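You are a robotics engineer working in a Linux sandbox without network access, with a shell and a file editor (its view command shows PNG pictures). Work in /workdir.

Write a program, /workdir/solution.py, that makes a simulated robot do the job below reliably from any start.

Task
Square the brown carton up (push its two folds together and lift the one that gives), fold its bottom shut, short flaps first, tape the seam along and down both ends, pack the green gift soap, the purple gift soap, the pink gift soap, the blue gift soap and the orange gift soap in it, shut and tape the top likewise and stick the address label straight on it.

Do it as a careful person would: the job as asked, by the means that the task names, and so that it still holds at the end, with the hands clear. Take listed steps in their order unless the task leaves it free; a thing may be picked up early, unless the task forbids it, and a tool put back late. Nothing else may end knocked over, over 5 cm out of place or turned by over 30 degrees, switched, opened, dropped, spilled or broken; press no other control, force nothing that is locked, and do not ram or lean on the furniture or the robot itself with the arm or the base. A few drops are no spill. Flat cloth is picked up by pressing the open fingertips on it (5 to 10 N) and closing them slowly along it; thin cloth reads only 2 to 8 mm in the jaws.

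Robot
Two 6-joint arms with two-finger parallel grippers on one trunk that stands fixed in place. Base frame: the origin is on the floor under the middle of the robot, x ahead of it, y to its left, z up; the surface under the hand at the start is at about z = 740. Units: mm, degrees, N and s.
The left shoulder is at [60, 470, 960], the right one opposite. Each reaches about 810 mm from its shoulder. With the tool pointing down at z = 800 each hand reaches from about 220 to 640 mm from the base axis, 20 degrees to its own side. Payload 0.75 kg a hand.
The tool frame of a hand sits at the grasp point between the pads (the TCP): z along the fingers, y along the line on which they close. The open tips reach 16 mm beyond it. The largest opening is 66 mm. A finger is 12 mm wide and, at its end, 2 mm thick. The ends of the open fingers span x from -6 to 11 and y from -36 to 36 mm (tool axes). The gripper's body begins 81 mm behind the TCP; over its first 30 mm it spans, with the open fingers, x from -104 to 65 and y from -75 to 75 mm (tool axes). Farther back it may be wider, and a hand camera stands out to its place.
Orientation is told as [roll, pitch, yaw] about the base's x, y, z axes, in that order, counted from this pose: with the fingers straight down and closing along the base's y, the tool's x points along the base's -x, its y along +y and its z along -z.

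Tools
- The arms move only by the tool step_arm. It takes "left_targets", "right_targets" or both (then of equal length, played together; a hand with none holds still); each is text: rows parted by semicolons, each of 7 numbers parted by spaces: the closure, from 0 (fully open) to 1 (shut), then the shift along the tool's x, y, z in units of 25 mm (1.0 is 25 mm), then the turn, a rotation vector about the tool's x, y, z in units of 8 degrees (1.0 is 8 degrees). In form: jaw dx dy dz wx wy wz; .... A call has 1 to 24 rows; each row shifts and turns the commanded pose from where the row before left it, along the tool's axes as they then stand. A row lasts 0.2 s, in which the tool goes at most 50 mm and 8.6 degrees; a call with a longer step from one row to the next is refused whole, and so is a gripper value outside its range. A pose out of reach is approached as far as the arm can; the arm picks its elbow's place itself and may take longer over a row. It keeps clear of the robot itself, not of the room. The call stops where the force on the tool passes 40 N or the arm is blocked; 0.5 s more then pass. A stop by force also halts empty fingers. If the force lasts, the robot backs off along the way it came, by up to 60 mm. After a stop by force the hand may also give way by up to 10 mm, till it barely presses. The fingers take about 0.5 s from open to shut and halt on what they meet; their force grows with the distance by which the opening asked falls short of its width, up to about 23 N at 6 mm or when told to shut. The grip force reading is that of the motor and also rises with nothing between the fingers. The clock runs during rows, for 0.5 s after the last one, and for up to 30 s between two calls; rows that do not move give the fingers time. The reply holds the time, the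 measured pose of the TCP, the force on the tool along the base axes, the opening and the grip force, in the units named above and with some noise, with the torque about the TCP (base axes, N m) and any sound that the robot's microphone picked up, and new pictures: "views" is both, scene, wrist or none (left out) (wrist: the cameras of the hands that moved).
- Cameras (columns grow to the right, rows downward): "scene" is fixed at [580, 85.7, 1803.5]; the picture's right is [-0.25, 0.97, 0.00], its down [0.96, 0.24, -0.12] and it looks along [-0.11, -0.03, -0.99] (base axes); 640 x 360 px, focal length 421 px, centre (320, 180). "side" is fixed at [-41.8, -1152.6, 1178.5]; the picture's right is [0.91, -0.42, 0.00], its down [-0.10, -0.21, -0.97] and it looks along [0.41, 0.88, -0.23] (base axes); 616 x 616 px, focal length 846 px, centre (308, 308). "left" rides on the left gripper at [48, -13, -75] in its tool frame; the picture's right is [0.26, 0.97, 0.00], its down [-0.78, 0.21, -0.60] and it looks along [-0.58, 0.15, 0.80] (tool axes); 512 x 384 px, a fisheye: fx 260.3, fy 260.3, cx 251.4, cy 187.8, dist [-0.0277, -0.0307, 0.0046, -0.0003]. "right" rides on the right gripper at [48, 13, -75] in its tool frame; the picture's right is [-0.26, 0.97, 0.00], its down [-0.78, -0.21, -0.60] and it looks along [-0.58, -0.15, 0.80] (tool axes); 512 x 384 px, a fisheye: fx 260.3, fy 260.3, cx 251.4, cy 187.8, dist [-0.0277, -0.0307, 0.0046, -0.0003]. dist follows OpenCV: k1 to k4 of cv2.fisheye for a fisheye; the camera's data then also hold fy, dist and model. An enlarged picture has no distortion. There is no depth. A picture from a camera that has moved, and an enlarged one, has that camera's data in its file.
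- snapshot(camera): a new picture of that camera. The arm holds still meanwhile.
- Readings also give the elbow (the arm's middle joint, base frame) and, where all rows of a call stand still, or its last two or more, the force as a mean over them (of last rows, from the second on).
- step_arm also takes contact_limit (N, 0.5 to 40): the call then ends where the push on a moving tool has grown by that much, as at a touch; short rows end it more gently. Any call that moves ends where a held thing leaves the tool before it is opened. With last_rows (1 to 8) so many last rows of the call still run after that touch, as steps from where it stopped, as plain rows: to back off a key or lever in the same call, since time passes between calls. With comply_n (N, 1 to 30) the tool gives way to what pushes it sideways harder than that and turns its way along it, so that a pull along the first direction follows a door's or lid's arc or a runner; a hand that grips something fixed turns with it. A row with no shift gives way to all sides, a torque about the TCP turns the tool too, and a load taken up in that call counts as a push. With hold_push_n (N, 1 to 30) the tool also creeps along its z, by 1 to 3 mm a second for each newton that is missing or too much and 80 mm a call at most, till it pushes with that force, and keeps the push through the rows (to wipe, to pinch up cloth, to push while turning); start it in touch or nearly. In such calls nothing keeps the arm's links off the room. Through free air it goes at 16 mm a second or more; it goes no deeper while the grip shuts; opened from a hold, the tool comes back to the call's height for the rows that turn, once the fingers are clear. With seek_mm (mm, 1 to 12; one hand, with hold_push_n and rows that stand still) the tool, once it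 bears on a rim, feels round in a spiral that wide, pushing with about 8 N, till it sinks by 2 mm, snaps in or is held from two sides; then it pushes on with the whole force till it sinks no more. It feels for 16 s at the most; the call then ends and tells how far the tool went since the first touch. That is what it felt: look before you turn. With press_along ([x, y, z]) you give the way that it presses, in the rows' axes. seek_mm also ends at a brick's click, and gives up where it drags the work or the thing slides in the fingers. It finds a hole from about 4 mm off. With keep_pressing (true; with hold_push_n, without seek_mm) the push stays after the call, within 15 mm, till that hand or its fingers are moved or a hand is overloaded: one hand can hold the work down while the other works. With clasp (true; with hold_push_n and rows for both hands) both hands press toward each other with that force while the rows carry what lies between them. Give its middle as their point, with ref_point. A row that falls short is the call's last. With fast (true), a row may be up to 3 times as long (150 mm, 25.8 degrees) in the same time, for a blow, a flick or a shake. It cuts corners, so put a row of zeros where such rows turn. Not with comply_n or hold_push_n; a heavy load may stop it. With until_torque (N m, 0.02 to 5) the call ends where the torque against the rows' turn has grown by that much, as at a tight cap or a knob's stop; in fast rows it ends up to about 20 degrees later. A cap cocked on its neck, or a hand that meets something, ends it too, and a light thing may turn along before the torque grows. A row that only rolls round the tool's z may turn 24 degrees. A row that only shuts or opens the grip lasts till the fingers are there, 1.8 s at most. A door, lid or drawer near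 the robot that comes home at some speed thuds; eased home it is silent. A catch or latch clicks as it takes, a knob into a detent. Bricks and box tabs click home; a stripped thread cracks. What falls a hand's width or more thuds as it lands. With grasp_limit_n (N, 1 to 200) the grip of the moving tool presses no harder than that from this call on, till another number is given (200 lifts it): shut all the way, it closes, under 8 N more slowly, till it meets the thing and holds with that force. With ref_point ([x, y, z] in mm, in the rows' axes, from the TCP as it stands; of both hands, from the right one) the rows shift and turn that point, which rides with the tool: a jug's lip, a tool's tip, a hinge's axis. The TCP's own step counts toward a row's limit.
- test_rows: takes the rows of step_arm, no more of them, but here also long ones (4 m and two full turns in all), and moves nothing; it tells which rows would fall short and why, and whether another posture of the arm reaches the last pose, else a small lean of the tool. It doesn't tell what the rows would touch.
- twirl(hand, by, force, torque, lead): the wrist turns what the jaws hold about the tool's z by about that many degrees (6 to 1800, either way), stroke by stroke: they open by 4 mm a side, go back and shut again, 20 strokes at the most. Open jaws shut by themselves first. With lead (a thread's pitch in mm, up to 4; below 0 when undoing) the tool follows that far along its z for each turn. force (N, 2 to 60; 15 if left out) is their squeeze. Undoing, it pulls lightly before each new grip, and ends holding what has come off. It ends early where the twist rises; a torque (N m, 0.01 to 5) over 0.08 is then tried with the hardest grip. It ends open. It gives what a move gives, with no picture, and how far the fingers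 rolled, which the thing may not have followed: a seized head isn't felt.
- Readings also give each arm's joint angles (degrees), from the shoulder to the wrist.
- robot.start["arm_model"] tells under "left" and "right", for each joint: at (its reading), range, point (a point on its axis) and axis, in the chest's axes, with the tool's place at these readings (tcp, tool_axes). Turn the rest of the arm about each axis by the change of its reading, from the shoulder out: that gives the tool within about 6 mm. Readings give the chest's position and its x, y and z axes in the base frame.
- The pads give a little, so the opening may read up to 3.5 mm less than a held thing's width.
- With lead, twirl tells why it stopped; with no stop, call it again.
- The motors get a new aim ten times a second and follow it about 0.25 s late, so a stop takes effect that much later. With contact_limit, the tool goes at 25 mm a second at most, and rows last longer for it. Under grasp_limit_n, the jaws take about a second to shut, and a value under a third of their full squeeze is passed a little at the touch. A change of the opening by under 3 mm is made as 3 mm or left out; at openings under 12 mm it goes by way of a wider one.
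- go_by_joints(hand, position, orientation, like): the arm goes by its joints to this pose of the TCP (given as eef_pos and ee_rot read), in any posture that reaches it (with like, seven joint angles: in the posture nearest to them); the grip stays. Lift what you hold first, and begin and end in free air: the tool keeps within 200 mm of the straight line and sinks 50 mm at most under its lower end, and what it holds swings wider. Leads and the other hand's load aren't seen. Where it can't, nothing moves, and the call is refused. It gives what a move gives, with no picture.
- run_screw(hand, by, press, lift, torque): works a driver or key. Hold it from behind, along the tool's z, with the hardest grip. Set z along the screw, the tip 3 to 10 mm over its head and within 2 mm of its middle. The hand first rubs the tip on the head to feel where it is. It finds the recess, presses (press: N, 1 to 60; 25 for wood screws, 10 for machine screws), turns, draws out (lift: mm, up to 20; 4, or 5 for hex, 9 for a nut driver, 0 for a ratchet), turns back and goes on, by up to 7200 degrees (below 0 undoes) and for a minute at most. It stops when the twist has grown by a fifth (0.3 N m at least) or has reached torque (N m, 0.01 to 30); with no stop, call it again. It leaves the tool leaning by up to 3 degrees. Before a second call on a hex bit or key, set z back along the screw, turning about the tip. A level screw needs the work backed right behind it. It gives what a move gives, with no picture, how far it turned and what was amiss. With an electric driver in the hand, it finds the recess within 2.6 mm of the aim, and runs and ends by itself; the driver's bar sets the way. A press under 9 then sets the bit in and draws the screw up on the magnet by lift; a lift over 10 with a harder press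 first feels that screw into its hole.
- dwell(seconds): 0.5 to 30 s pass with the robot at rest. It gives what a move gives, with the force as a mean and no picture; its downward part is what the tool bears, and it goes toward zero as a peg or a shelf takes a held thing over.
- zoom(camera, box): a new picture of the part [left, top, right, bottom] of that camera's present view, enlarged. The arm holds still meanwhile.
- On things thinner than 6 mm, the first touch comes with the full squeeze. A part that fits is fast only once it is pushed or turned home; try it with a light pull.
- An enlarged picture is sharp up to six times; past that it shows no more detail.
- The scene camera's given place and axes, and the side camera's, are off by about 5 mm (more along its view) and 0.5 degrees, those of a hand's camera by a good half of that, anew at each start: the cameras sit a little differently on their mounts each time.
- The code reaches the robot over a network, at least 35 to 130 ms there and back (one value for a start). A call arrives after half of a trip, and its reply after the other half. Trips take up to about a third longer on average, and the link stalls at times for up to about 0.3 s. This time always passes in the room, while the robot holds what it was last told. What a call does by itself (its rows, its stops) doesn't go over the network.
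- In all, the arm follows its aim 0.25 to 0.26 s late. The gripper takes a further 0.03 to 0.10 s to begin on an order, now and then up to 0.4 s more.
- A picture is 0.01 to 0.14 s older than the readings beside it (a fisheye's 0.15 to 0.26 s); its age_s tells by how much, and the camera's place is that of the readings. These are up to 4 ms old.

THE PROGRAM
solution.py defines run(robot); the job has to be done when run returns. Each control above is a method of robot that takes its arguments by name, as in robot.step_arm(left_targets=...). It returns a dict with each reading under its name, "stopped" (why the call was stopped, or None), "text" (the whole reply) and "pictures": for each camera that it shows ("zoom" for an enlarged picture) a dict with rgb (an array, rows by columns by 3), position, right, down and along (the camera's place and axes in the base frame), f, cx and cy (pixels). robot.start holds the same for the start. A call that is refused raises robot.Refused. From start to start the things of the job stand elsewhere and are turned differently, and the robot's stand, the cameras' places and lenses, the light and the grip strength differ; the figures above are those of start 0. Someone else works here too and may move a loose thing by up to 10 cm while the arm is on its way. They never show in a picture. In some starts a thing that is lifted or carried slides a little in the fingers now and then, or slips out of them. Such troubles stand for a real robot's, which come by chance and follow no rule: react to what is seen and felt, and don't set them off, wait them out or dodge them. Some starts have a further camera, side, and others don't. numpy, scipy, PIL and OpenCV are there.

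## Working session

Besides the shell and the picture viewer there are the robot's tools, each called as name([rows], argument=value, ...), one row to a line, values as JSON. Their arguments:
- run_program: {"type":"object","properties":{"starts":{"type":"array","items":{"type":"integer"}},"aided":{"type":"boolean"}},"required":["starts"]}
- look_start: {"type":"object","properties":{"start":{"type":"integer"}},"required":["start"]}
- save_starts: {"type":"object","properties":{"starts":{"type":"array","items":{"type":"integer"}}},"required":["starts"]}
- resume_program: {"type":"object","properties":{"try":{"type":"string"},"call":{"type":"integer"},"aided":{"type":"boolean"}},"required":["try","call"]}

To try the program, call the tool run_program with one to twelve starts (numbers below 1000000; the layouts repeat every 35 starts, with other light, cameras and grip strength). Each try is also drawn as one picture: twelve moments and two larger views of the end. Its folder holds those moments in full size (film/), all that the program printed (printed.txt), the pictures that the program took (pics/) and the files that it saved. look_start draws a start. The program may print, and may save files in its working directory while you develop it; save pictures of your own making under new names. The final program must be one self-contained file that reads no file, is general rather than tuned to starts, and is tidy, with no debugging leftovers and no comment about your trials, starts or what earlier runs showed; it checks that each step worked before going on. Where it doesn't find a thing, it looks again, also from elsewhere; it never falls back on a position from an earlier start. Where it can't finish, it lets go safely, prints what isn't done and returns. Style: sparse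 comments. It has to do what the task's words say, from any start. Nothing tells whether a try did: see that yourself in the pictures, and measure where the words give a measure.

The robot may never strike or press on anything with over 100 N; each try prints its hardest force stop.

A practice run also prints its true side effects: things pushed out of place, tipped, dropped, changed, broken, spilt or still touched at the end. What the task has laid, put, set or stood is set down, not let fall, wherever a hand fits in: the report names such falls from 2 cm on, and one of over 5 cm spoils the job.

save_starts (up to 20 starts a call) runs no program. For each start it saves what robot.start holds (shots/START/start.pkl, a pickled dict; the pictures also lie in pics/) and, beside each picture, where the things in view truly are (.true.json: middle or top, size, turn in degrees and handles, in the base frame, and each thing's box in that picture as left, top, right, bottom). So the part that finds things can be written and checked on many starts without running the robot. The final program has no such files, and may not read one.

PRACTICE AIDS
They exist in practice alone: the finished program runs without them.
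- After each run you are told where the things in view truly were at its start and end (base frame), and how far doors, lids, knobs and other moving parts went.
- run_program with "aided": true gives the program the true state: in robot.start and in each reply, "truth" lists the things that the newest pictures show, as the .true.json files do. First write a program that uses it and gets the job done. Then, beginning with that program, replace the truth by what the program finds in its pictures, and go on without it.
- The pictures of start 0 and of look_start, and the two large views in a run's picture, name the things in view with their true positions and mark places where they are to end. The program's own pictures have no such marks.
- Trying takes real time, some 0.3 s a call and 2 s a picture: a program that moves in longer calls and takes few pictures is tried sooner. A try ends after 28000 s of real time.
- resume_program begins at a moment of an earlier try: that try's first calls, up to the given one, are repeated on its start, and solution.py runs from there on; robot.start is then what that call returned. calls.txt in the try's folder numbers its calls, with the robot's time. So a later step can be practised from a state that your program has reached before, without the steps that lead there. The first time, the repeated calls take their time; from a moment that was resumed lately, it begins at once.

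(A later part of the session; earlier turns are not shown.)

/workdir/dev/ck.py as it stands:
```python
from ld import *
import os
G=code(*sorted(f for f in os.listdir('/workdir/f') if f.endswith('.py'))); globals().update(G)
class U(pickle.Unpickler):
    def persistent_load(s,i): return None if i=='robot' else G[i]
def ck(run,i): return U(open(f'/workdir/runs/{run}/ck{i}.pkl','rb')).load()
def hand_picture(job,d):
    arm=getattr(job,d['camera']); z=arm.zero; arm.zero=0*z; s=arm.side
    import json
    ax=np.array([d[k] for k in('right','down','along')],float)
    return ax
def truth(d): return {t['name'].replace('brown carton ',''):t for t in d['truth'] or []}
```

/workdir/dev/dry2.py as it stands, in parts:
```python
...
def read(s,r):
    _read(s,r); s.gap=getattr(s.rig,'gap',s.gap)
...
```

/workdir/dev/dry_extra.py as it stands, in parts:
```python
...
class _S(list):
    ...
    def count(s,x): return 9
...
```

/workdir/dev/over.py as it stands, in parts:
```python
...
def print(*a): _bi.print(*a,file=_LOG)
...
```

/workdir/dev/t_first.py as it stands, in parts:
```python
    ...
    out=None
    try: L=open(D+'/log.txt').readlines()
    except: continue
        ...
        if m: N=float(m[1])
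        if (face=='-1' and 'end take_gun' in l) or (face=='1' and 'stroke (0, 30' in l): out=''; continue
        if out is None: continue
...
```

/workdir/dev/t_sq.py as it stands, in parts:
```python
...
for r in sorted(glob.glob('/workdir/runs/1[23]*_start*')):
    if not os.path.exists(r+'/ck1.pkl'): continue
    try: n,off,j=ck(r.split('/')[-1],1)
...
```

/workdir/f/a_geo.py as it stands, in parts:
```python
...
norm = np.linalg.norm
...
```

```bash
cd /workdir && ls runs/140_* runs/137_*; cat dev/over.py; cat dev/log.py; cat dev/ov_x1.py; for r in 137 138 139 140; do echo == $r; cat runs/${r}_start131/printed.txt | cut -c1-200 | head -40; done
```

```text
runs/137_start131:
calls.txt
film
film.png
pics
printed.txt
solution.py

runs/140_start131:
calls.txt
film
film.png
log.txt
pics
printed.txt
shot
solution.py
# ---- development overlay (not part of the final program)
import pickle as _pk, os as _os, json as _js, time as _tm, traceback as _tb
np.set_printoptions(precision=1, suppress=True, linewidth=170)
class Dev:
    r=None; n=0; truth={}; t=0; t0=_tm.time(); tag=''; meta=None
_LOG=open('log.txt','w',buffering=1); import builtins as _bi
def print(*a): _bi.print(*a,file=_LOG)
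_call=Rig.call
def _logged(self,tool,**k):
    Dev.n+=1; f=getattr(self.robot,tool)
    class P:
        Refused=self.robot.Refused
        def __getattr__(s,name):
            def g(**kw):
                r=f(**kw); Dev.t=r.get('time_s',Dev.t); Dev.r=r if 'left_force' in r else Dev.r
                for t in r.get('truth',None) or []: Dev.truth[t['name'].replace('brown carton ','')]=dict(t,t=Dev.t,n=Dev.n)
                for cam,p in (r.get('pictures') or {}).items():
                    _os.makedirs('shot',exist_ok=True)
                    _pk.dump(dict({a:b for a,b in p.items() if a!='rgb'},png=cv2.imencode('.png',p['rgb'][...,::-1])[1],camera=kw.get('camera'),truth=r.get('truth'),tag=Dev.tag,meta=Dev.meta),open(f'shot/{Dev.n:04d}.pkl','wb'))
                for ln in r['text'].split('\n'):
                    if tool not in ('zoom','snapshot','test_rows') and ln.strip() and not ln.startswith(('time_s','left_','right_','chest ','stopped in','stops so far','left joints allow','right joints allow')): print(f'#{Dev.n} NOTE',ln[:150])
                if r['stopped']: print(f'#{Dev.n} STOP',r['stopped'][:80])
                for h in ('left','right'):
                    if tool=='step_arm' and h+'_targets' in kw and (r['stopped'] or norm(r[h+'_force'])>27): print(f'#{Dev.n} FORCE',h[0],round(norm(r[h+'_force'])),np.round(r[h+'_force']),np.delete(r[h+'_joint angles'],2).round(),[f'{f.name}' for f in _tb.extract_stack()[-12:-3] if f.name not in ('g','move','play','call','told','attempt','drive','run','<lambda>','_logged')][-3:])
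                return r
            return g
    robot=self.robot; self.robot=P()
    try: return _call(self,tool,**k)
    finally: self.robot=robot
Rig.call=_logged

# ---- development logging
import io as _io, sys as _sys
def fresh(k,age=1): t=Dev.truth.get(k); return t if t and Dev.n-t['n']<age else None
def true_middle():
    for a,b in (('brown carton','back wall'),('left wall','right wall')):
        if fresh(a,4) and fresh(b,4):
            p,q=vec(*Dev.truth[a]['centre']),vec(*Dev.truth[b]['centre']); return (p+q)/2,p-q,a[0]
    return None,None,None
def hinges():
    K=('right wall','right bottom flap','left bottom flap','front bottom flap','back bottom flap','right top flap','left top flap','front top flap','back top flap')
    v=[f"{Dev.truth[k]['now']:.0f}" if fresh(k,4) else '?' for k in K]; return f"w{v[0]} b[{' '.join(v[1:5])}] t[{' '.join(v[5:])}]"
def say(*a): print(f'#{Dev.n}',*a)
_look=Job.look
def look(s,*expected,**k):
    Dev.tag='look '+Dev.step; e=expected[0] if expected else s.carton; Dev.meta=dict(stance=e.stance,state=e.state,freedom=k,error=s.eye.error)
    c=_look(s,*expected,**k); m,d,w=true_middle(); Dev.meta=None; Dev.tag=Dev.step; err=''
    if m is not None:
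        Dev.off=m-c.middle; err=f'true-est {Dev.off}'
        if abs(d[2])<20 and norm(d)>100 and c.stance!=LYING: err+=f' {wrap(bearing(d)-c.angle,90):.0f}'
    say('look',c.stance[:6],c.state.round().astype(int),'moved',(c.state-e.state)[:3].round().astype(int),err,hinges()); return c
Job.look=look
def peek(job,point,span):
    "a picture for me only"
    side=job.rig.robot_pictures.get('side')
    if side is None: return job.eye.zoom(point,span)
    p=Picture(side); h=min(span*p.scale(point)/2,308); m=np.clip(p.pixel(point),h,616-h); job.rig.call('zoom',camera='side',box=[int(v) for v in (*m-h,*m+h)])
def true_gun(arm):
    g=fresh('red tape gun')
    if not g: return None,None
    hp=vec(*g['handles'][0]); d=vec(*g['centre'])-hp; G0=arm.rot@Dev.held.axes
    def f(r):
        G=turn(r)@G0; return np.r_[G@vec(93.5,17.5,0)-d,2*(acos(G[2,2])-g['tilt']),.03*r]
    G=turn(least_squares(f,ZERO+.01).x)@G0
    return hp+G@vec(232.5,-33,0),G
_move=Arm.move
def move(s,*w,**k):
    _move(s,*w,**k)
    if Dev.zs is not None: Dev.zs.append('%.1f/%.0f'%(s.at[2]-740,Dev.r[s.name+'_force'][2]))
    if _sys._getframe(1).f_code.co_name=='lift_fold' and k.get('speed')==40: Dev.lift.append('%.0f/%.1f/%.0f,%.0f'%(s.rig.left.force[2],s.rig.left.at[2]-740,s.lag[1],s.lag[2]))
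    if Dev.gun and norm(s.tip)>100:
        j=Dev.job; b=j.carton; peek(j,s.at+UP*40,380); X,G=true_gun(s); f=lambda v:vec(v@b.u,v@b.n,v[2])
        say('gun goal',f(s.goal.at-b.top).round(),'read',f(s.at-b.top).round(),'F%.0f g%.1f'%(norm(s.row.push),s.gap),*(() if X is None else ('true',f(X-Dev.off*vec(1,1,0)-b.top).round(),'tool',((X-Dev.off*vec(1,1,0)-s.at)@s.rot).round(),'tilt %.0f lean %.0f swing %.0f'%(atan(-f(G[:,0])[0],-G[2,0]),acos(G[2,2])-90,wrap(bearing(G[:,2])-b.angle+180)))))
Arm.move=move
_feel=Arm.feel
def feel(s,*a,**k):
    Dev.zs=[]
    try: x=_feel(s,*a,**k); return x
    finally: say('felt',s.name,' '.join(Dev.zs)); Dev.zs=None
Dev.zs=None
Arm.feel=feel
_grip=Arm.grip
def grip(s,jaw,*a,**k):
    _grip(s,jaw,*a,**k)
    if jaw==1: say('gap',s.gap,'N',Dev.r[s.name+'_finger_force'],'lag',s.lag)
Arm.grip=grip
_follow=Rig.follow
def follow(s,ways,**k):
    n=Dev.n; _follow(s,ways,**k); b=s.carton; f=lambda v:vec(v@b.u,v@b.n,v[2]).round()
    if Dev.peek: peek(Dev.job,b.top+UP*30,420)
    say('followed',Dev.n-n,*[f'{a.name[0]} at {f(a.at-b.top)} lag {f(a.lag)} push {f(a.row.push)}' for a in ways],*([hinges()] if Dev.peek else []))
Rig.follow=follow
def traced(name):
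    f=getattr(Job,name)
    def g(s,*a,**k):
        r=f(s,*a,**k); say('end',name,*[f'{x.name[0]}z{x.at[2]:.0f}' for x in s.rig.arms if x.busy]); return r
    setattr(Job,name,g)
for _n in 'pin hold_shut take_gun put_gun'.split(): traced(_n)
class _P(_pk.Pickler):
    def persistent_id(s,o):
        if o is Dev.robot: return 'robot'
        if isinstance(o,type) and globals().get(o.__name__) is o and o.__module__==Job.__module__: return o.__name__
class _U(_pk.Unpickler):
    def persistent_load(s,i): return Dev.robot if i=='robot' else globals()[i]
Dev.after=lambda i,job:None; Dev.start=int(_os.getcwd().split('_start')[1]); Dev.peek=False; Dev.step=''; Dev.gun=False; Dev.off=ZERO
def drive(robot,resume=None,last=99,peeks=False):
    "resume=(run folder, step index)"
    Dev.robot=robot; first=0; Dev.troubles=0; Dev.tb=Dev.t=robot.start['time_s']; Dev.peek=peeks
    if resume:
        import glob
        first=resume[1]; Dev.n,Dev.off,job=_U(open(glob.glob(f"/workdir/runs/{resume[0]}_start{_os.getcwd().split('_start')[1]}/ck{first}.pkl")[0],'rb')).load()
        for a in job.rig.arms: a.read(robot.start)
        job.carton=job.rig.carton
    else:
        job=Job(robot); job.rig.robot_pictures=robot.start['pictures']
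    Dev.job=job
    for i,(name,step) in list(enumerate(job.steps()))[first:last+1]:
        _P(open(f'ck{i}.pkl','wb')).dump((Dev.n,Dev.off,job)); Dev.step=Dev.tag=name; say('==',i,name,f't{Dev.t:.0f} real{_tm.time()-Dev.t0:.0f}')
        def told():
            if Dev.t-Dev.tb>2700 or Dev.troubles>6: raise RuntimeError('cap')
            try: return step()
            except Trouble as e:
                Dev.troubles+=1; say('TROUBLE',str(e)[:150],[f'{f.name}:{f.lineno}' for f in _tb.extract_tb(e.__traceback__)[1:5]],*[f'{a.name[0]}{a.at.round()} gap{a.gap}' for a in job.rig.arms])
                try: peek(job,job.carton.middle,600); job.eye.overview(); say(hinges())
                except Exception: pass
                raise
        try: job.attempt(told)
        except Exception as e:
            say('FAILED',repr(e),[f'{f.name}:{f.lineno}' for f in _tb.extract_tb(e.__traceback__)[1:6]])
            try: peek(job,job.carton.middle,600); job.eye.overview(); say(hinges())
            except Exception: pass
            return
        Dev.after(i,job)
        if i==0: say('zero',job.left.zero,job.right.zero,'bounds',round(job.edge),round(job.right_bound),round(job.left_bound),job.rig.card,'n',len(job.eye.sights))
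    say('DONE',f't{Dev.t:.0f} real{_tm.time()-Dev.t0:.0f}')


_refined=refined
def refined(picture,thing,shape,*a,**k):
    r=_refined(picture,thing,shape,*a,**k)
    if picture.place[2]<1300 and len(a)==2 and a[0]>10: say('glance',None if r is None else ((r.middle-thing.middle)[:2].round(),round(r.angle-thing.angle)))
    return r
_tp=taped_part
def taped_part(*a): r=_tp(*a); say('taped %.2f'%r); return r
_rt=Job.run_tape
def run_tape(s,gun,ends): _rt(s,gun,ends); say('ends',ends)
Job.run_tape=run_tape
_fl=find_label
def find_label(picture,near,*a):
    r=_fl(picture,near,*a); say('label',r and ((r.middle-near)[:2].round(),round(r.angle-(a[1] if len(a)>1 else 0),1))); return r

_lf=Job.lift_fold
def lift_fold_(s,f):
    Dev.lift=['dip%.0f %.0f/%.1f'%(acos(s.left.rot[2,2])-90,s.left.force[2],s.left.at[2]-740)]
    try: _lf(s,f)
    finally: say('lift',*Dev.lift)
Job.lift_fold=lift_fold_

_bel=Gun.believe
def believe(s,st): Dev.held=s; _bel(s,st)
Gun.believe=believe
def gun_line(g):
    s,b=g.arm,g.box; X,G=true_gun(s); f=lambda v:vec(v@b.u,v@b.n,v[2])
    out=['goal',f(s.goal.at-b.top).round(),'read',f(s.at-b.top).round(),'F%.0f g%.1f'%(norm(s.row.push),s.gap)]
    if X is not None: out+=['true',f(X-Dev.off*vec(1,1,0)-b.top).round(),Rotation.from_matrix(s.rot.T@G@GUN_IN_HAND.T).as_euler('yzx',True).round(),'tls %.0f %.0f %.0f'%(atan(-f(G[:,0])[0],-G[2,0]),acos(G[2,2])-90,wrap(bearing(G[:,2])-b.angle+180))]
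    return out
_see=Gun.see
def see(s,face):
    Dev.meta=dict(q=s.arm.q,zero=s.arm.zero,error=s.eye.error,box=s.box.state,off=Dev.off,prior=s.state); Dev.tag='gun'; Dev.score=0
    try: r=_see(s,face)
    finally: Dev.meta=None; Dev.tag=Dev.step
    say('see',face,s.state.round(),'%.2f'%Dev.score,*gun_line(s)); return r
Gun.see=see
_fit=Edges.fit
def fit_(s,*a): r=_fit(s,*a); Dev.score=r[1]; return r
Edges.fit=fit_
_st=Gun.stroke
def stroke(s,*a):
    k=len(s.sounds); r=_st(s,*a); n=s.sounds[k:].count('rip'); peek(Dev.job,s.arm.at+UP*40,380); say('stroke',a,r,n,*gun_line(s)); return r
Gun.stroke=stroke
def drive(robot,**k):
    Dev.robot=robot; Dev.troubles=0
    job=Dev.job=Job(robot); job.rig.robot_pictures=robot.start['pictures']; job.survey()
    if Dev.start==99:
        arm=job.left; flat=job.squaring_place(); say(flat.state)
        arm.travel(*(To(flat.at(-22, across, up), aim(flat.angle + 8, 46, 90), 1) for across, up in ((-115, 150), (-125, 0))))
        def ok(rot):
            pose=To(level(flat.at(-22,-117,0),TABLE+3),rot,1,2*flat.n-13*UP)
            try: q=arm.track([pose],arm.row.wanted)[0]
            except Trouble: return False
            if margin(q)<0: return False
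            old=arm.row; arm.row=old._replace(wanted=q,ordered=q); row=arm.rows([(q,1,pose.push)])[-1]; arm.row=old
            return 'fall short' not in job.rig.call('test_rows',left_targets=arm.spell([row]))['text']
        for roll in (60,75,90,105,120):
            out=[]
            for az in (-30,-15,0,10,20,30,40,50):
                lo,hi=30,62
                for _ in range(5):
                    m=(lo+hi)/2
                    if ok(aim(flat.angle+az,m,roll)): hi=m
                    else: lo=m
                rot=aim(flat.angle+az,hi,roll); o=(HAND_OUTLINE[HAND_OUTLINE[:,2]<0]-TIP)@rot.T
                out.append('%d:%d/%.0f/w%.0f'%(az,hi,(o@flat.n).max(),norm(arm.wrist(To(flat.at(-22,-117,3),rot)))))
            say('roll',roll,*out)
        return
    arm=job.right
    for lean in (6,-3,-3,6,-3,2,-3,2):
        gun=job.find_gun(); arm.tip=ZERO
        grip = To(gun.at(44, 0, -7), turn(heading(gun.angle), -lean) @ aim(gun.angle, 72, 180), .4)
        arm.approach(grip.by(UP * 70), grip, back=UP * 70)
        seen = refined(job.eye.glance(arm), gun, HANDLE, 12, 3)
        grip, gun = gun.carrying(grip, seen), seen
        arm.go(grip.by(UP * 43), speed=50); arm.lower(grip); job.rig.trim(arm)
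        before=arm.at; job.rig.call('snapshot',camera='right'); h0=vec(*Dev.truth['red tape gun']['handles'][0])
        arm.grip(1, rows=8, grasp_limit_n=12); job.rig.call('snapshot',camera='right'); h1=vec(*Dev.truth['red tape gun']['handles'][0])
        say('LEAN',lean,'gap',arm.gap,'hand moved',arm.at-before,'gun moved',h1-h0,'true-seen',h0-gun.middle,'q',arm.q.round())
        if arm.gap>24.5:
            peek(job,arm.at,250); arm.grip(1,rows=8); arm.grip(.5); arm.grip(1,rows=8); say('again',arm.at-before)
        try:
            arm.load = .4
            arm.move(*(To(gun.at(226 - 182 * cos(angle), 0, 182 * sin(angle) - 7)) for angle in (12, 24, 36)), speed=60)
            arm.shift(UP * 15, speed=60); arm.grip(1, rows=5, grasp_limit_n=200)
            home=job.gun_home
            def pose(angle): return To(home.at(220 - 180 * cos(angle), 12, 182 * sin(angle) - 8), aim(home.angle, 72, 180))
            arm.go(pose(31).by(UP * 25)); arm.move(pose(31), pose(27), speed=30); arm.grip(1, grasp_limit_n=9); arm.load = .2
            arm.move(*map(pose, (21, 14, 7, 0)), speed=30); arm.load = 0; arm.grip(.45, rows=4, grasp_limit_n=200)
            arm.shift(UP * 30 - arm.rot[:, 2] * 60, UP * 80); arm.empty()
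        except Trouble as t: say('TROUBLE',t); arm.let_go()
        job.rig.tuck()
== 137
start [ 10.8  53.5  59.   75.5  68.3 -50.5] w555 F [ 2.  0. -0.] 2 tcp [ 624. -167.  910.] gap 23.4
leave [ 10.8  43.6  56.2  76.   68.4 -50. ] w561 F [  6.   0. -10.] 12 tcp [ 629. -165. 1034.] gap 23.2
back [ 10.8  52.7  59.4  76.3  68.3 -51. ] w554 F [3. 0. 0.] 3 tcp [ 625. -166.  918.] gap 23.2
same [ 10.8  51.7  58.6  76.3  68.3 -50.6] w556 F [  3.   1. -12.] 12 tcp [ 627. -165.  934.] gap 23.2
same [ 10.8  50.2  58.2  76.3  68.5 -50.6] w557 F [ 12.   2. -11.] 16 tcp [ 629. -165.  952.] gap 23.2
same [ 10.8  49.3  57.6  76.3  68.5 -50.3] w558 F [  2.   0. -12.] 12 tcp [ 630. -165.  966.] gap 23.2
same [ 10.8  47.6  57.5  76.3  68.6 -50.4] w558 F [ 15.   3. -10.] 18 tcp [ 630. -165.  984.] gap 23.2
same [ 10.8  46.3  57.5  76.3  68.6 -50.5] w558 F [ 12.   2. -10.] 16 tcp [ 629. -165.  999.] gap 23.2
same [ 10.8  45.1  57.2  76.2  68.5 -50.2] w559 F [  3.   0. -11.] 12 tcp [ 629. -165. 1013.] gap 23.2
back [ 10.8  53.   58.6  76.3  68.6 -50.6] w556 F [ 2. -1. -0.] 2 tcp [ 626. -166.  920.] gap 23.1
elbow [ 10.8  52.2  57.4  76.   68.6 -50.3] w558 F [  2.  -0. -12.] 13 tcp [ 630. -165.  935.] gap 23.1
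elbow [ 10.8  51.1  57.   76.   68.6 -50.2] w559 F [  3.  -0. -12.] 13 tcp [ 631. -165.  949.] gap 23.1
elbow [ 10.8  50.2  55.9  76.2  68.8 -50.4] w561 F [  1.   1. -11.] 11 tcp [ 633. -164.  967.] gap 23.1
elbow [ 10.8  49.2  55.3  76.3  68.8 -50.5] w562 F [  3.   0. -11.] 12 tcp [ 634. -163.  981.] gap 23.1
elbow [ 10.8  48.1  54.6  76.2  68.7 -50.4] w564 F [  3.   1. -11.] 12 tcp [ 636. -164.  997.] gap 23.1
elbow [ 10.8  47.1  53.4  76.1  68.7 -50.1] w566 F [12.  2. -9.] 16 tcp [ 637. -163. 1015.] gap 23.1
back [ 10.8  52.9  59.   76.4  68.6 -50.7] w555 F [-8. -2. -1.] 8 tcp [ 625. -166.  919.] gap 23.1
bend STOP stopped in row 2 (right hand): the force on the tool passed its limit at 40 N (the readings are from after the stop); the commanded pose is now the measured one [ 10.7  52.7  59.6  76.   68.
bend [ 10.8  51.8  59.9  75.7  68.7 -52.3] w553 F [ 23.   5. -11.] 26 tcp [ 622. -167.  923.] gap 23.1
bend [ 10.7  50.4  60.4  75.7  68.8 -52.1] w552 F [ 25.   5. -11.] 28 tcp [ 621. -167.  935.] gap 23.1
bend [ 10.8  49.   61.   75.8  68.7 -52.2] w550 F [ 23.   5. -10.] 25 tcp [ 620. -167.  946.] gap 23.1
bend [ 10.8  47.8  61.3  75.9  68.7 -52.2] w550 F [ 24.   5. -10.] 27 tcp [ 619. -167.  958.] gap 23.1
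bend [ 10.8  46.3  62.   75.8  68.7 -52.2] w548 F [ 25.   5. -10.] 28 tcp [ 617. -167.  970.] gap 23.1
back [ 10.8  53.8  59.2  75.4  68.1 -51.5] w554 F [-21.  -3.  -1.] 21 tcp [ 624. -167.  905.] gap 23.1
jump STOP stopped (right hand): the force on the tool passed its limit at 40 N (the readings are from after the stop); the commanded pose is now the measured one [ 10.3  53.1  63.7  75.2  67.9 -53. ] 
== 138
A ['11', '12', '12', '12']
B ['17', '15', '11', '14']
C ['12', '11', '12', '13']
D ['12', '13', '11', '13']
after up 10 ['26', '26', '26']
after up 25 ['26', '27', '26']
after up 60 ['25', '25', '25']
after up 150 ['26', '26', '26']
after down 10 ['26', '25', '26']
after down 25 ['26', '26', '25']
after down 60 ['25', '25', '26']
after down 150 ['STOP1', 'STOP1', 'STOP1']
== 139
  go_b 1 [ 10.8  54.2  59.2  74.6  68.3 -50.9] F [ 3.  1. -0.] at [110. -65. -35.]
  step 10 [ 10.8  44.   57.1  75.4  68.4 -51. ] F [  3.   1. -11.] at [138. -57.  73.]
  step 11 [49.7 12.2 78.   6.4 42.3 -3.3] F [  1.   3. -11.] at [-5.  3. 85.]
  step 24 [ 16.1  39.1  61.9  65.3  64.5 -44.5] F [-18.  -4.  -6.] at [ 97. -45.  50.]
  step 13 [ 10.2  53.4  58.9  75.8  68.4 -52.2] F [-3. -2.  1.] at [120. -66. -23.]
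  go_b 1 [ 10.2  54.3  58.9  74.9  68.4 -52.7] F [ 3. -0.  1.] at [117. -70. -36.]
  step 10 [ 10.2  43.6  57.2  75.6  68.4 -52.8] F [  8.   2. -11.] at [145. -63.  74.]
  step 12 [50.  12.  78.8  5.7 41.5 -2.6] F [ -8. -10. -11.] at [-6.  4. 82.]
  step 24 [ 16.2  39.3  61.4  65.   64.6 -44.1] F [-19.  -6.  -5.] at [ 97. -45.  50.]
  step 13 [  9.7  53.6  58.7  76.   68.5 -52.6] F [-7. -3. -1.] at [124. -70. -23.]
== 140
Traceback (most recent call last):
  File "solution.py", line 2120, in run
    a.sync(); g.see(FIRST_END); g.lift(FIRST_END,-20)
                                ~~~~~~^^^^^^^^^^^^^^^
  File "solution.py", line 1082, in lift
    self.arm.go(self.on(face, along, CLEAR))
    ~~~~~~~~~~~^^^^^^^^^^^^^^^^^^^^^^^^^^^^^
  File "solution.py", line 406, in go
    self.move(*way, **options)
    ~~~~~~~~~^^^^^^^^^^^^^^^^^
  File "solution.py", line 1999, in move
    _move(s,*w,**k)
    ~~~~~^^^^^^^^^^
  File "solution.py", line 399, in move
    self.rig.move({self: way}, **options)
    ~~~~~~~~~~~~~^^^^^^^^^^^^^^^^^^^^^^^^
  File "solution.py", line 518, in move
    self.play({arm: [(q, pose.jaw, pose.push) for q, pose in zip(arm.track(path, arm.row.wanted), path)]
    ~~~~~~~~~^^^^^^^^^^^^^^^^^^^^^^^^^^^^^^^^^^^^^^^^^^^^^^^^^^^^^^^^^^^^^^^^^^^^^^^^^^^^^^^^^^^^^^^^^^^
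  File "solution.py", line 503, in play
    short = re.search(r"the arm can: row (\d+)", self.call("step_arm", views="none", **targets, **options)["text"])
                                                 ~~~~~~~~~^^^^^^^^^^^^^^^^^^^^^^^^^^^^^^^^^^^^^^^^^^^^^^^^
  File "solution.py", line 1959, in _logged
    try: return _call(self,tool,**k)
                ~~~~~^^^^^^^^^^^^^^^
  File "solution.py", line 491, in call
    raise Trouble(reply["stopped"])
<run_path>.Trouble: stopped in row 1 (right hand): the force on the tool passed its limit at 40 N (the readings are from after the stop); the commanded pose is now the measured one
```

```bash
cd /workdir && grep -A2 " STOP" runs/1[123]?_start*/log.txt | grep FORCE | cut -c1-230; echo; grep -h "hardest" runs/135_start*/printed.txt; cat > dev/t_dist.py <<'EOF'
from ck import *
import glob
D={}
for d in sorted(glob.glob('/workdir/runs/1[23]?_start*')):
    run=os.path.basename(d)
    if not os.path.exists(d+'/ck1.pkl'): continue
    try: n0,off,job=ck(run,1)
    except Exception: continue
    L=int(run.split('start')[1])%35; t=open(d+'/log.txt').read()
    N=max([float(x) for x in re.findall(r'gap [\d.]+ N ([\d.]+)',t)]+[0])
    D.setdefault(L,[]).append((round(norm((job.taping_place-job.right.shoulder)[:2])),run.replace('_start',':'),'N%.0f'%N,'s%d'%t.count('end take_gun'),'ok' if 'DONE' in t else 'NO'))
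for L in sorted(D,key=lambda L:-D[L][-1][0]): print(L,*[' '.join(map(str,x))+' |' for x in D[L]])
EOF
cd dev; python3 t_dist.py
```

```text
runs/120_start67/log.txt-#489 FORCE l 2 [-2.  0. -1.] [  8.  -7. 130.  -1.  42.   8.] ['pack']
runs/120_start67/log.txt-#568 FORCE l 2 [-1.  1.  1.] [  54.   26.  104.   96.   22. -113.] ['fold_top', 'follow', 'follow']
runs/120_start67/log.txt-#590 FORCE l 2 [-0.  2. -0.] [ 76.  24. 104. -58.  28.  86.] ['hold_short_flaps', 'follow', 'follow']
runs/120_start67/log.txt-#590 FORCE r 4 [4. 3. 0.] [ 39.  23.  92.   8.  48. -13.] ['hold_short_flaps', 'follow', 'follow']
runs/120_start67/log.txt-#612 FORCE l 6 [ 2. -5. -1.] [ 74.  25. 103. -55.  26.  80.] ['hold_short_flaps', 'follow', 'follow']
runs/120_start67/log.txt-#612 FORCE r 3 [ 2.  1. -0.] [ 38.  23.  92.   6.  49. -11.] ['hold_short_flaps', 'follow', 'follow']
runs/120_start67/log.txt-#636 FORCE l 3 [ 1. -3. -1.] [ 63.  23. 106. -42.  14.  54.] ['hold_short_flaps', 'follow', 'follow']
runs/120_start67/log.txt-#636 FORCE r 3 [3. 2. 1.] [37. 25. 89.  4. 50. -1.] ['hold_short_flaps', 'follow', 'follow']
runs/120_start68/log.txt-#322 FORCE r 2 [ 0. -1. -1.] [ 95.  44.  56. -72.  68.  47.] ['run_tape', 'run_tape', 'shift']
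runs/124_start35/log.txt-#716 FORCE l 2 [-1.  2. -1.] [ 68.  27.  98. -47.  24.  70.] ['hold_short_flaps', 'follow', 'follow']
runs/124_start35/log.txt-#716 FORCE r 1 [1. 1. 0.] [ 36.  27.  87.   4.  50. -14.] ['hold_short_flaps', 'follow', 'follow']
runs/124_start35/log.txt-#740 FORCE l 1 [-1.  1. -0.] [ 65.  28.  98. -42.  22.  61.] ['hold_short_flaps', 'follow', 'follow']
runs/124_start35/log.txt-#740 FORCE r 0 [-0. -0.  0.] [ 35.  27.  86.   2.  51. -11.] ['hold_short_flaps', 'follow', 'follow']
runs/124_start35/log.txt-#763 FORCE l 8 [ 4. -6. -2.] [ 55.  27.  98. -11.  14.  19.] ['hold_short_flaps', 'follow', 'follow']
runs/124_start35/log.txt-#763 FORCE r 2 [2. 0. 0.] [35. 29. 83. -1. 52. -0.] ['hold_short_flaps', 'follow', 'follow']
runs/124_start35/log.txt-#786 FORCE l 3 [ 2. -2. -0.] [ 45.  30.  92.  39.  19. -43.] ['hold_short_flaps', 'follow', 'follow']
runs/124_start35/log.txt-#786 FORCE r 2 [1. 0. 1.] [34. 31. 79. -3. 54. 14.] ['hold_short_flaps', 'follow', 'follow']
runs/124_start50/log.txt-#635 FORCE r 2 [-2. -1. -1.] [  23.    6.  121.  -18.   40. -141.] ['tape', 'take_gun']
runs/124_start54/log.txt-#667 FORCE l 3 [-3.  1. -0.] [ 35.  34.  90.  52.  44. -96.] ['tape', 'run_tape', 'run_tape']
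runs/124_start63/log.txt-#343 FORCE r 5 [-3. -1. -4.] [ 18. -15. 106.   1.  31. -15.] ['look', 'look', 'tuck']
runs/124_start69/log.txt-#137 FORCE r 9 [ 8.  4. -3.] [34. 21. 98. 34. 50. 17.] ['square', 'lift_fold_', 'lift_fold']
runs/124_start69/log.txt-#194 FORCE r 7 [ 6.  3. -0.] [ 34.  19. 101.  34.  48.  18.] ['square', 'lift_fold_', 'lift_fold']
runs/124_start69/log.txt-#258 FORCE r 9 [8. 3. 0.] [35. 20. 99. 34. 50. 17.] ['square', 'lift_fold_', 'lift_fold']
runs/124_start69/log.txt-#319 FORCE r 9 [8. 3. 1.] [35. 20. 98. 34. 49. 19.] ['square', 'lift_fold_', 'lift_fold']
runs/124_start97/log.txt-#562 FORCE l 1 [-0.  0.  1.] [ 76.  28.  96. -54.  30.  71.] ['hold_short_flaps', 'follow', 'follow']
runs/124_start97/log.txt-#562 FORCE r 2 [-1. -1. -1.] [37. 19. 99.  7. 46. -9.] ['hold_short_flaps', 'follow', 'follow']
runs/124_start97/log.txt-#586 FORCE l 1 [-0.  0.  1.] [ 74.  29.  95. -51.  28.  66.] ['hold_short_flaps', 'follow', 'follow']
runs/124_start97/log.txt-#586 FORCE r 4 [-2. -3. -2.] [35. 19. 98.  7. 46. -9.] ['hold_short_flaps', 'follow', 'follow']
runs/124_start97/log.txt-#611 FORCE l 5 [-2.  4.  0.] [ 72.  31.  92. -46.  27.  58.] ['hold_short_flaps', 'follow', 'follow']
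runs/124_start97/log.txt-#611 FORCE r 2 [2. 0. 1.] [34. 19. 98.  7. 46. -8.] ['hold_short_flaps', 'follow', 'follow']
runs/124_start97/log.txt-#635 FORCE l 5 [-2.  4.  0.] [ 70.  32.  90. -42.  26.  52.] ['hold_short_flaps', 'follow', 'follow']
runs/124_start97/log.txt-#635 FORCE r 5 [5. 2. 1.] [32. 20. 98.  6. 46. -7.] ['hold_short_flaps', 'follow', 'follow']
runs/124_start99/log.txt-#142 FORCE r 7 [ 6.  4. -1.] [ 31.  17. 103.  31.  50.   7.] ['square', 'lift_fold_', 'lift_fold']
runs/124_start99/log.txt-#207 FORCE r 7 [6. 3. 0.] [ 32.  17. 104.  31.  49.  10.] ['square', 'lift_fold_', 'lift_fold']
runs/124_start99/log.txt-#272 FORCE r 9 [ 8.  5. -1.] [ 32.  17. 104.  31.  50.   9.] ['square', 'lift_fold_', 'lift_fold']
runs/124_start99/log.txt-#332 FORCE r 8 [ 7.  4. -0.] [ 31.  17. 104.  31.  50.   8.] ['square', 'lift_fold_', 'lift_fold']
runs/126_start35/log.txt-#637 FORCE l 2 [-1.  1.  0.] [ 44.  34.  68.  41.  73. -50.] ['pack']
runs/126_start48/log.txt-#814 FORCE l 5 [-3.  4. -0.] [  53.   34.   93.   75.   29. -105.] ['fold_top', 'follow', 'follow']
runs/126_start48/log.txt-#856 FORCE r 2 [-1. -0.  2.] [  38.   17.  124.  119.   27. -128.] ['fold_top', 'follow', 'follow']
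runs/126_start48/log.txt-#880 FORCE r 1 [-0.  0.  0.] [  19.   -1.  140.   92.   48. -130.] ['fold_top', 'approach', 'go']
runs/126_start48/log.txt-#944 FORCE l 8 [ 5. -6. -2.] [ 61.  34.  89.  30.   7. -37.] ['fold_top', 'follow', 'follow']
runs/126_start67/log.txt-#669 FORCE l 5 [ 4. -3.  1.] [ 32.  -4. 133. -12.  39.  44.] ['pack']
runs/126_start67/log.txt-#731 FORCE l 2 [-2.  0.  0.] [  8.  -4. 133.  -1.  36.   8.] ['pack']
runs/126_start67/log.txt-#773 FORCE l 2 [-2.  0. -1.] [  8.  -6. 131.  -1.  41.   7.] ['pack']
runs/128_start40/log.txt-#529 FORCE l 6 [-6.  1. -2.] [ 13.  25.  77.  22.  72. -64.] ['pack', 'put_soap']
runs/128_start43/log.txt-#578 FORCE r 2 [ 0. -0.  2.] [  38.   20.  109.  -26.   36. -121.] ['tape', 'take_gun', 'go']
runs/128_start46/log.txt-#626 FORCE r 7 [-6. -5.  0.] [50. 35. 83.  2. 49. -5.] ['fold_top', 'shift']
runs/128_start49/log.txt-#973 FORCE r 6 [ 4.  2. -3.] [  33.   10.  127.   91.   40. -128.] ['fold_top', 'approach', 'go']
runs/128_start53/log.txt-#429 FORCE r 4 [-2. -3.  3.] [  34.   11.  126.  -26.   33. -122.] ['tape', 'take_gun', 'go']
runs/128_start53/log.txt-#1125 FORCE l 4 [ 3. -4.  1.] [  54.   24.  105.   92.   15. -106.] ['fold_top', 'follow', 'follow']
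runs/128_start58/log.txt-#471 FORCE r 2 [1. 2. 0.] [  38.   17.  112.  -28.   40. -112.] ['tape', 'take_gun', 'go']
runs/128_start58/log.txt-#500 FORCE r 2 [2. 0. 1.] [  38.   17.  112.  -28.   40. -112.] ['tape', 'take_gun', 'go']
runs/128_start69/log.txt-#64 FORCE l 9 [-4.  6.  4.] [49. 35. 99.  2. 30.  1.] ['<module>', 'square', 'slide']
runs/128_start69/log.txt-#64 FORCE r 8 [6. 5. 1.] [ 34.  30. 108.   3.  31.   2.] ['<module>', 'square', 'slide']
runs/130_start55/log.txt-#690 FORCE r 3 [2. 0. 1.] [  26.   18.  126.  -15.   20. -134.] ['tape', 'take_gun']
runs/130_start65/log.txt-#692 FORCE r 3 [ 2.  2. -2.] [  32.   15.  132.  -23.   17. -128.] ['tape', 'take_gun']
runs/130_start65/log.txt-#735 FORCE r 3 [ 2.  2. -1.] [  32.   16.  131.  -22.   17. -128.] ['tape', 'take_gun']
runs/130_start99/log.txt-#112 FORCE r 5 [-1.  0.  5.] [ 22.  26. 116.  50.  41. -27.] ['lift_fold', 'feel', 'feel']
runs/130_start99/log.txt-#176 FORCE r 5 [-1. -1.  5.] [ 22.  26. 116.  50.  40. -27.] ['lift_fold', 'feel', 'feel']
runs/131_start65/log.txt-#69 FORCE r 1 [ 0. -0. -0.] [  32.    8.  120.  -21.   40. -137.] ['_run_module_as_main', '_run_code', '<module>']
runs/131_start65/log.txt-#124 FORCE r 1 [ 0. -1. -1.] [  33.   14.  133.  -22.   17. -128.] ['_run_module_as_main', '_run_code', '<module>']
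runs/132_start89/log.txt-#307 FORCE r 4 [-2. -3. -2.] [ 93.  46.  56. -72.  71.  40.] ['put_gun', 'leave', 'glide']
runs/133_start104/log.txt-#60 FORCE l 9 [-5.  7.  2.] [ 49.  35. 100.   2.  30.   2.] ['<module>', 'square', 'slide']
runs/133_start104/log.txt-#60 FORCE r 9 [6. 6. 1.] [ 34.  30. 107.   3.  31.   2.] ['<module>', 'square', 'slide']
runs/133_start104/log.txt-#78 FORCE l 10 [-6.  8.  2.] [ 49.  34. 100.   2.  30.   2.] ['<module>', 'square', 'slide']
runs/133_start104/log.txt-#78 FORCE r 11 [ 8.  8. -1.] [ 34.  30. 107.   4.  31.   2.] ['<module>', 'square', 'slide']
runs/133_start104/log.txt-#95 FORCE l 9 [-6.  6.  4.] [ 48.  34. 101.   2.  30.   2.] ['<module>', 'square', 'slide']
runs/133_start104/log.txt-#95 FORCE r 12 [ 9.  7. -2.] [ 35.  31. 106.   3.  32.   2.] ['<module>', 'square', 'slide']
runs/133_start104/log.txt-#519 FORCE l 4 [-4.  2. -1.] [  25.   26.   76.   10.   90. -146.] ['pack', 'put_soap']
runs/133_start109/log.txt-#667 FORCE r 2 [-1. -1.  1.] [  34.   19.  108.  -19.   43. -128.] ['tape', 'take_gun']
runs/133_start119/log.txt-#416 FORCE l 6 [ 5. -1.  2.] [  0.  19. 100.  -7.  47.  18.] ['pack', 'put_soap']
runs/133_start119/log.txt-#463 FORCE l 3 [-3.  0.  0.] [  3.   2. 125.  -6.  39.  14.] ['pack', 'put_soap']
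runs/133_start119/log.txt-#722 FORCE r 2 [-1. -1. -0.] [  32.   23.  100.  -19.   45. -136.] ['tape', 'take_gun']
runs/133_start137/log.txt-#510 FORCE l 3 [-2.  1. -2.] [ 28.  -9. 141.  -9.  34.  32.] ['pack', 'put_soap']
runs/134_start117/log.txt-#529 FORCE l 5 [ 4. -2.  1.] [ 22.  36.  65.  14.  78. -83.] ['pack', 'put_soap']
runs/134_start118/log.txt-#487 FORCE l 2 [-2.  1. -1.] [ 16.  20.  95.  16.  63. -84.] ['pack', 'put_soap']

33 606 120:68 N34 s2 NO | 606 124:103 N28 s2 ok | 609 132:138 N32 s2 ok |
19 601 124:54 N25 s3 ok | 602 132:89 N33 s1 NO | 600 133:124 N34 s2 ok |
26 573 120:61 N31 s2 ok | 575 132:96 N33 s2 ok | 573 136:131 N24 s1 ok |
7 567 120:42 N21 s3 ok | 566 132:77 N34 s2 ok | 567 133:112 N22 s2 ok |
14 551 128:49 N33 s4 ok | 553 133:119 N33 s2 ok |
22 550 130:57 N33 s2 ok |
11 544 128:46 N23 s2 ok | 546 130:46 N24 s4 ok | 548 133:116 N26 s2 ok |
31 547 124:66 N29 s2 ok |
17 547 128:52 N27 s3 NO | 547 130:52 N27 s4 NO | 546 132:87 N33 s2 ok | 546 133:122 N24 s2 ok |
4 534 128:39 N25 s1 NO | 535 130:39 N25 s2 ok | 535 133:109 N28 s2 ok |
23 532 128:58 N22 s2 NO | 534 130:58 N22 s2 ok | 535 133:128 N34 s2 ok |
9 524 124:44 N24 s2 ok | 533 134:114 N33 s2 ok |
8 532 128:43 N29 s3 NO | 534 130:43 N30 s5 NO | 532 132:78 N33 s2 ok |
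16 528 124:51 N24 s2 ok | 529 132:86 N25 s2 ok |
0 519 124:35 N24 s2 NO | 519 126:35 N24 s2 NO | 528 134:105 N33 s2 ok |
5 519 128:40 N22 s2 ok | 527 134:110 N34 s2 ok |
3 521 126:38 N33 s7 ok | 525 134:108 N34 s2 ok |
25 522 124:60 N33 s2 ok | 524 134:130 N33 s2 ok |
21 516 128:56 N33 s2 ok | 524 133:126 N33 s3 ok |
32 502 120:67 N27 s1 NO | 503 126:67 N26 s4 ok | 510 132:102 N23 s4 ok | 512 133:137 N33 s2 ok |
24 511 132:94 N30 s2 ok |
20 508 130:55 N33 s3 ok |
30 505 130:65 N28 s2 ok | 506 132:100 N33 s2 ok | 507 136:135 N21 s1 ok |
2 494 126:37 N28 s4 ok | 506 134:107 N26 s5 ok |
28 503 124:63 N27 s1 NO | 503 126:63 N27 s6 NO | 503 128:63 N27 s1 NO | 503 130:63 N27 s1 NO | 506 132:98 N33 s1 NO | 504 133:133 N34 s2 ok |
6 500 120:41 N30 s2 ok | 500 121:41 N0 s0 NO | 500 122:41 N0 s0 ok | 500 123:41 N0 s0 NO | 502 134:111 N29 s2 ok |
18 488 128:53 N21 s4 NO | 499 130:53 N22 s3 ok |
34 481 124:69 N0 s0 NO | 481 125:69 N0 s0 ok | 481 126:69 N0 s0 NO | 481 127:69 N22 s0 ok | 481 128:69 N22 s3 ok | 496 133:104 N24 s2 ok |
10 489 126:45 N34 s4 ok | 489 134:115 N33 s2 ok |
12 489 126:47 N26 s6 ok | 489 134:117 N33 s2 ok |
13 489 126:48 N32 s2 NO | 489 134:118 N34 s2 ok |
15 480 124:50 N33 s3 ok | 481 134:120 N33 s2 ok |
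1 476 126:36 N28 s3 ok | 478 134:106 N23 s2 ok |
27 476 124:97 N33 s1 NO | 476 126:97 N33 s3 ok |
29 476 124:99 N0 s0 NO | 476 126:99 N30 s4 NO | 476 128:99 N30 s13 NO | 476 130:99 N0 s0 NO | 476 132:134 N0 s0 NO | 476 133:169 N21 s3 ok |
```

```bash
cd /workdir && grep -h "see -1\|stroke (-1\|heard" runs/136_start131/log.txt runs/136_start135/log.txt | cut -c1-200 | head -60; grep -h "stroke (-1" runs/13[234]_start*/log.txt | grep False | cut -c1-200
```

```text
#280 see -1 [ 0.  2.  0. -2. -0.] 0.57 goal [-138.   -3.  -43.] read [-139.   -6.  -47.] F0 g21.9 true [-145.   -5.  -56.] [ 0. -1. -0.] tls -48 9 -4
#281 see -1 [ 0.  2.  0. -2. -0.] 0.58 goal [-138.   -2.  -42.] read [-139.   -5.  -47.] F0 g21.9 true [-144.   -5.  -54.] [ 0. -1. -1.] tls -48 9 -4
#292 see -1 [ 1.  0.  0. -1. -1.] 0.54 goal [-122.   -3.  -45.] read [-122.   -3.  -44.] F5 g22.0 true [-127.   -1.  -53.] [ 1. -1.  1.] tls -48 10 -3
#293 NOTE heard: rip
#294 NOTE heard: rip
#295 stroke (-1, -46, -2, 2) True 2 goal [-124.   -0.   -5.] read [-121.   -1.   -8.] F5 g22.4 true [-128.    2.  -18.] [ 1. -4.  3.] tls -45 11 -3
#302 NOTE heard: rip
#309 NOTE heard: rip
#310 NOTE heard: rip, rip
#321 NOTE heard: rip, rip
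#322 NOTE heard: rip
#335 NOTE heard: rip
#374 NOTE heard: rip
#383 NOTE heard: snap
#255 see -1 [ 1.  0.  0. -1. -1.] 0.36 goal [-141.   -2.  -45.] read [-144.   -3.  -47.] F0 g21.9 true [-145.   -0.  -52.] [ 0.  0. -0.] tls -50 -0 -2
#256 see -1 [ 0.  1.  0. -1. -1.] 0.37 goal [-141.   -2.  -45.] read [-144.   -3.  -46.] F0 g21.9 true [-145.   -0.  -52.] [ 0.  0. -0.] tls -50 -0 -2
#267 see -1 [ 2. -1.  0. -1. -0.] 0.37 goal [-124.   -3.  -45.] read [-124.   -3.  -44.] F5 g22.1 true [-127.   -3.  -52.] [ 2. -2. -0.] tls -50 1 -0
#269 NOTE heard: rip
#275 see -1 [ 2. -5.  0. -2.  1.] 0.34 goal [-139.    1.  -44.] read [-140.    0.  -47.] F0 g23.2 true [-145.    7.  -59.] [ 0. -5.  4.] tls -49 -2 -5
#280 NOTE heard: snap
#286 see -1 [ 2. -5.  0. -1. -0.] 0.33 goal [-122.   -2.  -44.] read [-122.   -0.  -43.] F4 g23.2 true [-128.    6.  -58.] [ 1. -6.  4.] tls -48 -1 -4
#288 NOTE heard: rip
#294 see -1 [ 3. -6.  0. -2.  0.] 0.33 goal [-139.   -1.  -42.] read [-138.   -1.  -43.] F0 g23.5 true [-144.    5.  -58.] [ 2. -7.  3.] tls -49 -1 -4
#299 NOTE heard: snap
#305 see -1 [ 4. -8.  0. -1. -0.] 0.35 goal [-123.   -3.  -44.] read [-123.   -3.  -44.] F5 g23.7 true [-127.    5.  -56.] [ 2. -9.  2.] tls -49 1 -3
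#306 NOTE heard: rip
#307 NOTE heard: rip
#308 stroke (-1, -46, -2, 2) True 4 goal [-124.    0.   -2.] read [-124.   -0.   -2.] F5 g23.7 true [-127.    4.  -11.] [ 3. -9.  1.] tls -49 2 -1
#315 NOTE heard: rip
#322 NOTE heard: rip
#323 NOTE heard: rip, rip
#332 NOTE heard: rip
#333 NOTE heard: rip
#348 NOTE heard: rip
#385 NOTE heard: rip
#389 NOTE heard: snap
```

```bash
cd /workdir && grep -h "stroke (-1" runs/13[02346]_start*/log.txt | python3 -c "
import sys,re,numpy as np
Z=[]
for l in sys.stdin:
    m=re.findall(r'\[([^\]]*)\]',l)
    if len(m)<3: continue
    g,r,t=[np.array(x.split(),float) for x in m[:3]]; Z.append((t[2],r[2],g[2],float(re.search(r' g([\d.]+)',l)[1]),int(re.search(r'(?:True|False) (\d+)',l)[1]),l.split()[4]))
for z in sorted(Z): print(*z,end=' | ')
"
```

```text
-19.0 -9.0 -2.0 21.9 3 -2, | -18.0 -8.0 -5.0 22.4 2 -2, | -18.0 -6.0 -2.0 21.8 3 -2, | -17.0 -10.0 -11.0 22.4 2 -2, | -16.0 -10.0 -8.0 22.1 4 -2, | -16.0 -9.0 -7.0 22.6 6 -2, | -16.0 -8.0 -3.0 22.1 7 -2, | -15.0 -13.0 -10.0 23.4 6 -2, | -15.0 -11.0 -7.0 24.5 5 -2, | -14.0 -9.0 -5.0 22.4 3 -2, | -14.0 -2.0 -2.0 22.0 2 -2, | -13.0 -11.0 -8.0 22.0 3 -2, | -13.0 -10.0 -8.0 22.9 5 -2, | -13.0 -7.0 -7.0 22.8 3 -2, | -13.0 -6.0 -8.0 22.3 2 -2, | -13.0 -4.0 -4.0 22.0 3 -2, | -12.0 -7.0 -8.0 22.8 4 -2, | -12.0 -6.0 -2.0 22.0 3 -2, | -11.0 -10.0 -8.0 22.7 2 -2, | -11.0 -9.0 -5.0 23.1 5 -2, | -11.0 -2.0 -2.0 23.7 4 -2, | -10.0 -8.0 -9.0 22.3 3 -2, | -10.0 -7.0 -2.0 21.9 2 -2, | -10.0 -6.0 -8.0 23.7 2 -2, | -10.0 -4.0 -4.0 22.0 3 -2, | -10.0 1.0 -2.0 21.9 2 -2, | -9.0 -8.0 -5.0 22.3 3 -2, | -9.0 -3.0 -2.0 21.8 2 -2, | -9.0 0.0 -2.0 21.8 2 -2, | -8.0 -6.0 -2.0 22.0 2 -2, | -8.0 -5.0 -2.0 21.8 3 -2, | -8.0 -2.0 -2.0 21.9 2 -2, | -7.0 -8.0 -8.0 23.1 2 -2, | -7.0 -6.0 -5.0 22.4 3 -2, | -7.0 -5.0 0.0 22.2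 2 0, | -7.0 -4.0 -2.0 24.0 9 -2, | -7.0 -3.0 -2.0 21.9 4 -2, | -7.0 -2.0 -2.0 22.0 2 -2, | -7.0 -0.0 -2.0 21.8 2 -2, | -7.0 2.0 -2.0 21.8 2 -2, | -6.0 -5.0 -2.0 21.9 3 -2, | -6.0 -3.0 -2.0 21.8 2 -2, | -6.0 -3.0 -2.0 21.9 3 -2, | -6.0 -3.0 -2.0 22.1 4 -2, | -6.0 -2.0 -5.0 22.4 3 -2, | -6.0 -2.0 -3.0 22.3 3 -2, | -6.0 -2.0 -3.0 23.7 2 0, | -6.0 -2.0 -2.0 22.0 3 -2, | -6.0 1.0 -2.0 21.8 2 -2, | -6.0 1.0 -2.0 21.9 3 -2, | -6.0 1.0 -2.0 21.9 3 -2, | -5.0 -3.0 -2.0 22.0 3 -2, | -5.0 -2.0 -2.0 22.1 2 -2, | -5.0 -1.0 -2.0 21.8 2 -2, | -5.0 -1.0 -2.0 21.8 2 -2, | -5.0 -1.0 -2.0 21.9 2 -2, | -5.0 -1.0 -2.0 22.3 2 -2, | -4.0 -3.0 -2.0 21.8 3 -2, | -4.0 -3.0 -2.0 22.0 3 -2, | -4.0 -1.0 -3.0 23.6 2 0, | -4.0 -1.0 -2.0 21.8 2 -2, | -4.0 -1.0 -2.0 22.0 2 -2, | -4.0 1.0 -2.0 21.8 2 -2, | -4.0 1.0 -2.0 21.9 2 -2, | -4.0 2.0 -0.0 22.1 2 0, | -3.0 -8.0 -7.0 22.8 5 -2, | -3.0 -1.0 -2.0 21.8 3 -2, | -2.0 -3.0 -2.0 22.1 3 -2, | -2.0 -1.0 -2.0 21.9 2 -2, | -2.0 -1.0 -0.0 22.0 3 0, | -2.0 0.0 -0.0 21.9 3 0, | -1.0 -2.0 -4.0 23.2 3 0, | -1.0 -1.0 -0.0 22.9 7 0, | -1.0 0.0 -2.0 21.9 3 -2, | -0.0 1.0 -2.0 22.0 2 -2, | 6.0 7.0 -2.0 22.3 3 -2, | 8.0 4.0 -3.0 23.8 4 0, | 8.0 4.0 -2.0 23.2 4 0, | 9.0 2.0 -3.0 22.4 4 0, | 9.0 5.0 -2.0 21.8 3 -2, | 9.0 6.0 0.0 22.0 5 0, | 9.0 11.0 0.0 22.0 3 0, | 10.0 6.0 0.0 22.3 5 0, | 11.0 6.0 -3.0 24.4 8 -2, | 11.0 6.0 -1.0 22.7 3 -2, | 11.0 10.0 -2.0 22.0 5 -2, | 13.0 14.0 6.0 22.2 4 0, | 14.0 8.0 -2.0 22.8 3 -2, | 14.0 10.0 -2.0 21.8 3 -2, | 15.0 10.0 -2.0 22.0 3 -2, | 15.0 12.0 1.0 22.4 2 0, | 16.0 12.0 0.0 22.0 2 0, | 17.0 13.0 4.0 22.6 2 0, | 18.0 16.0 6.0 22.3 4 0, | 
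```

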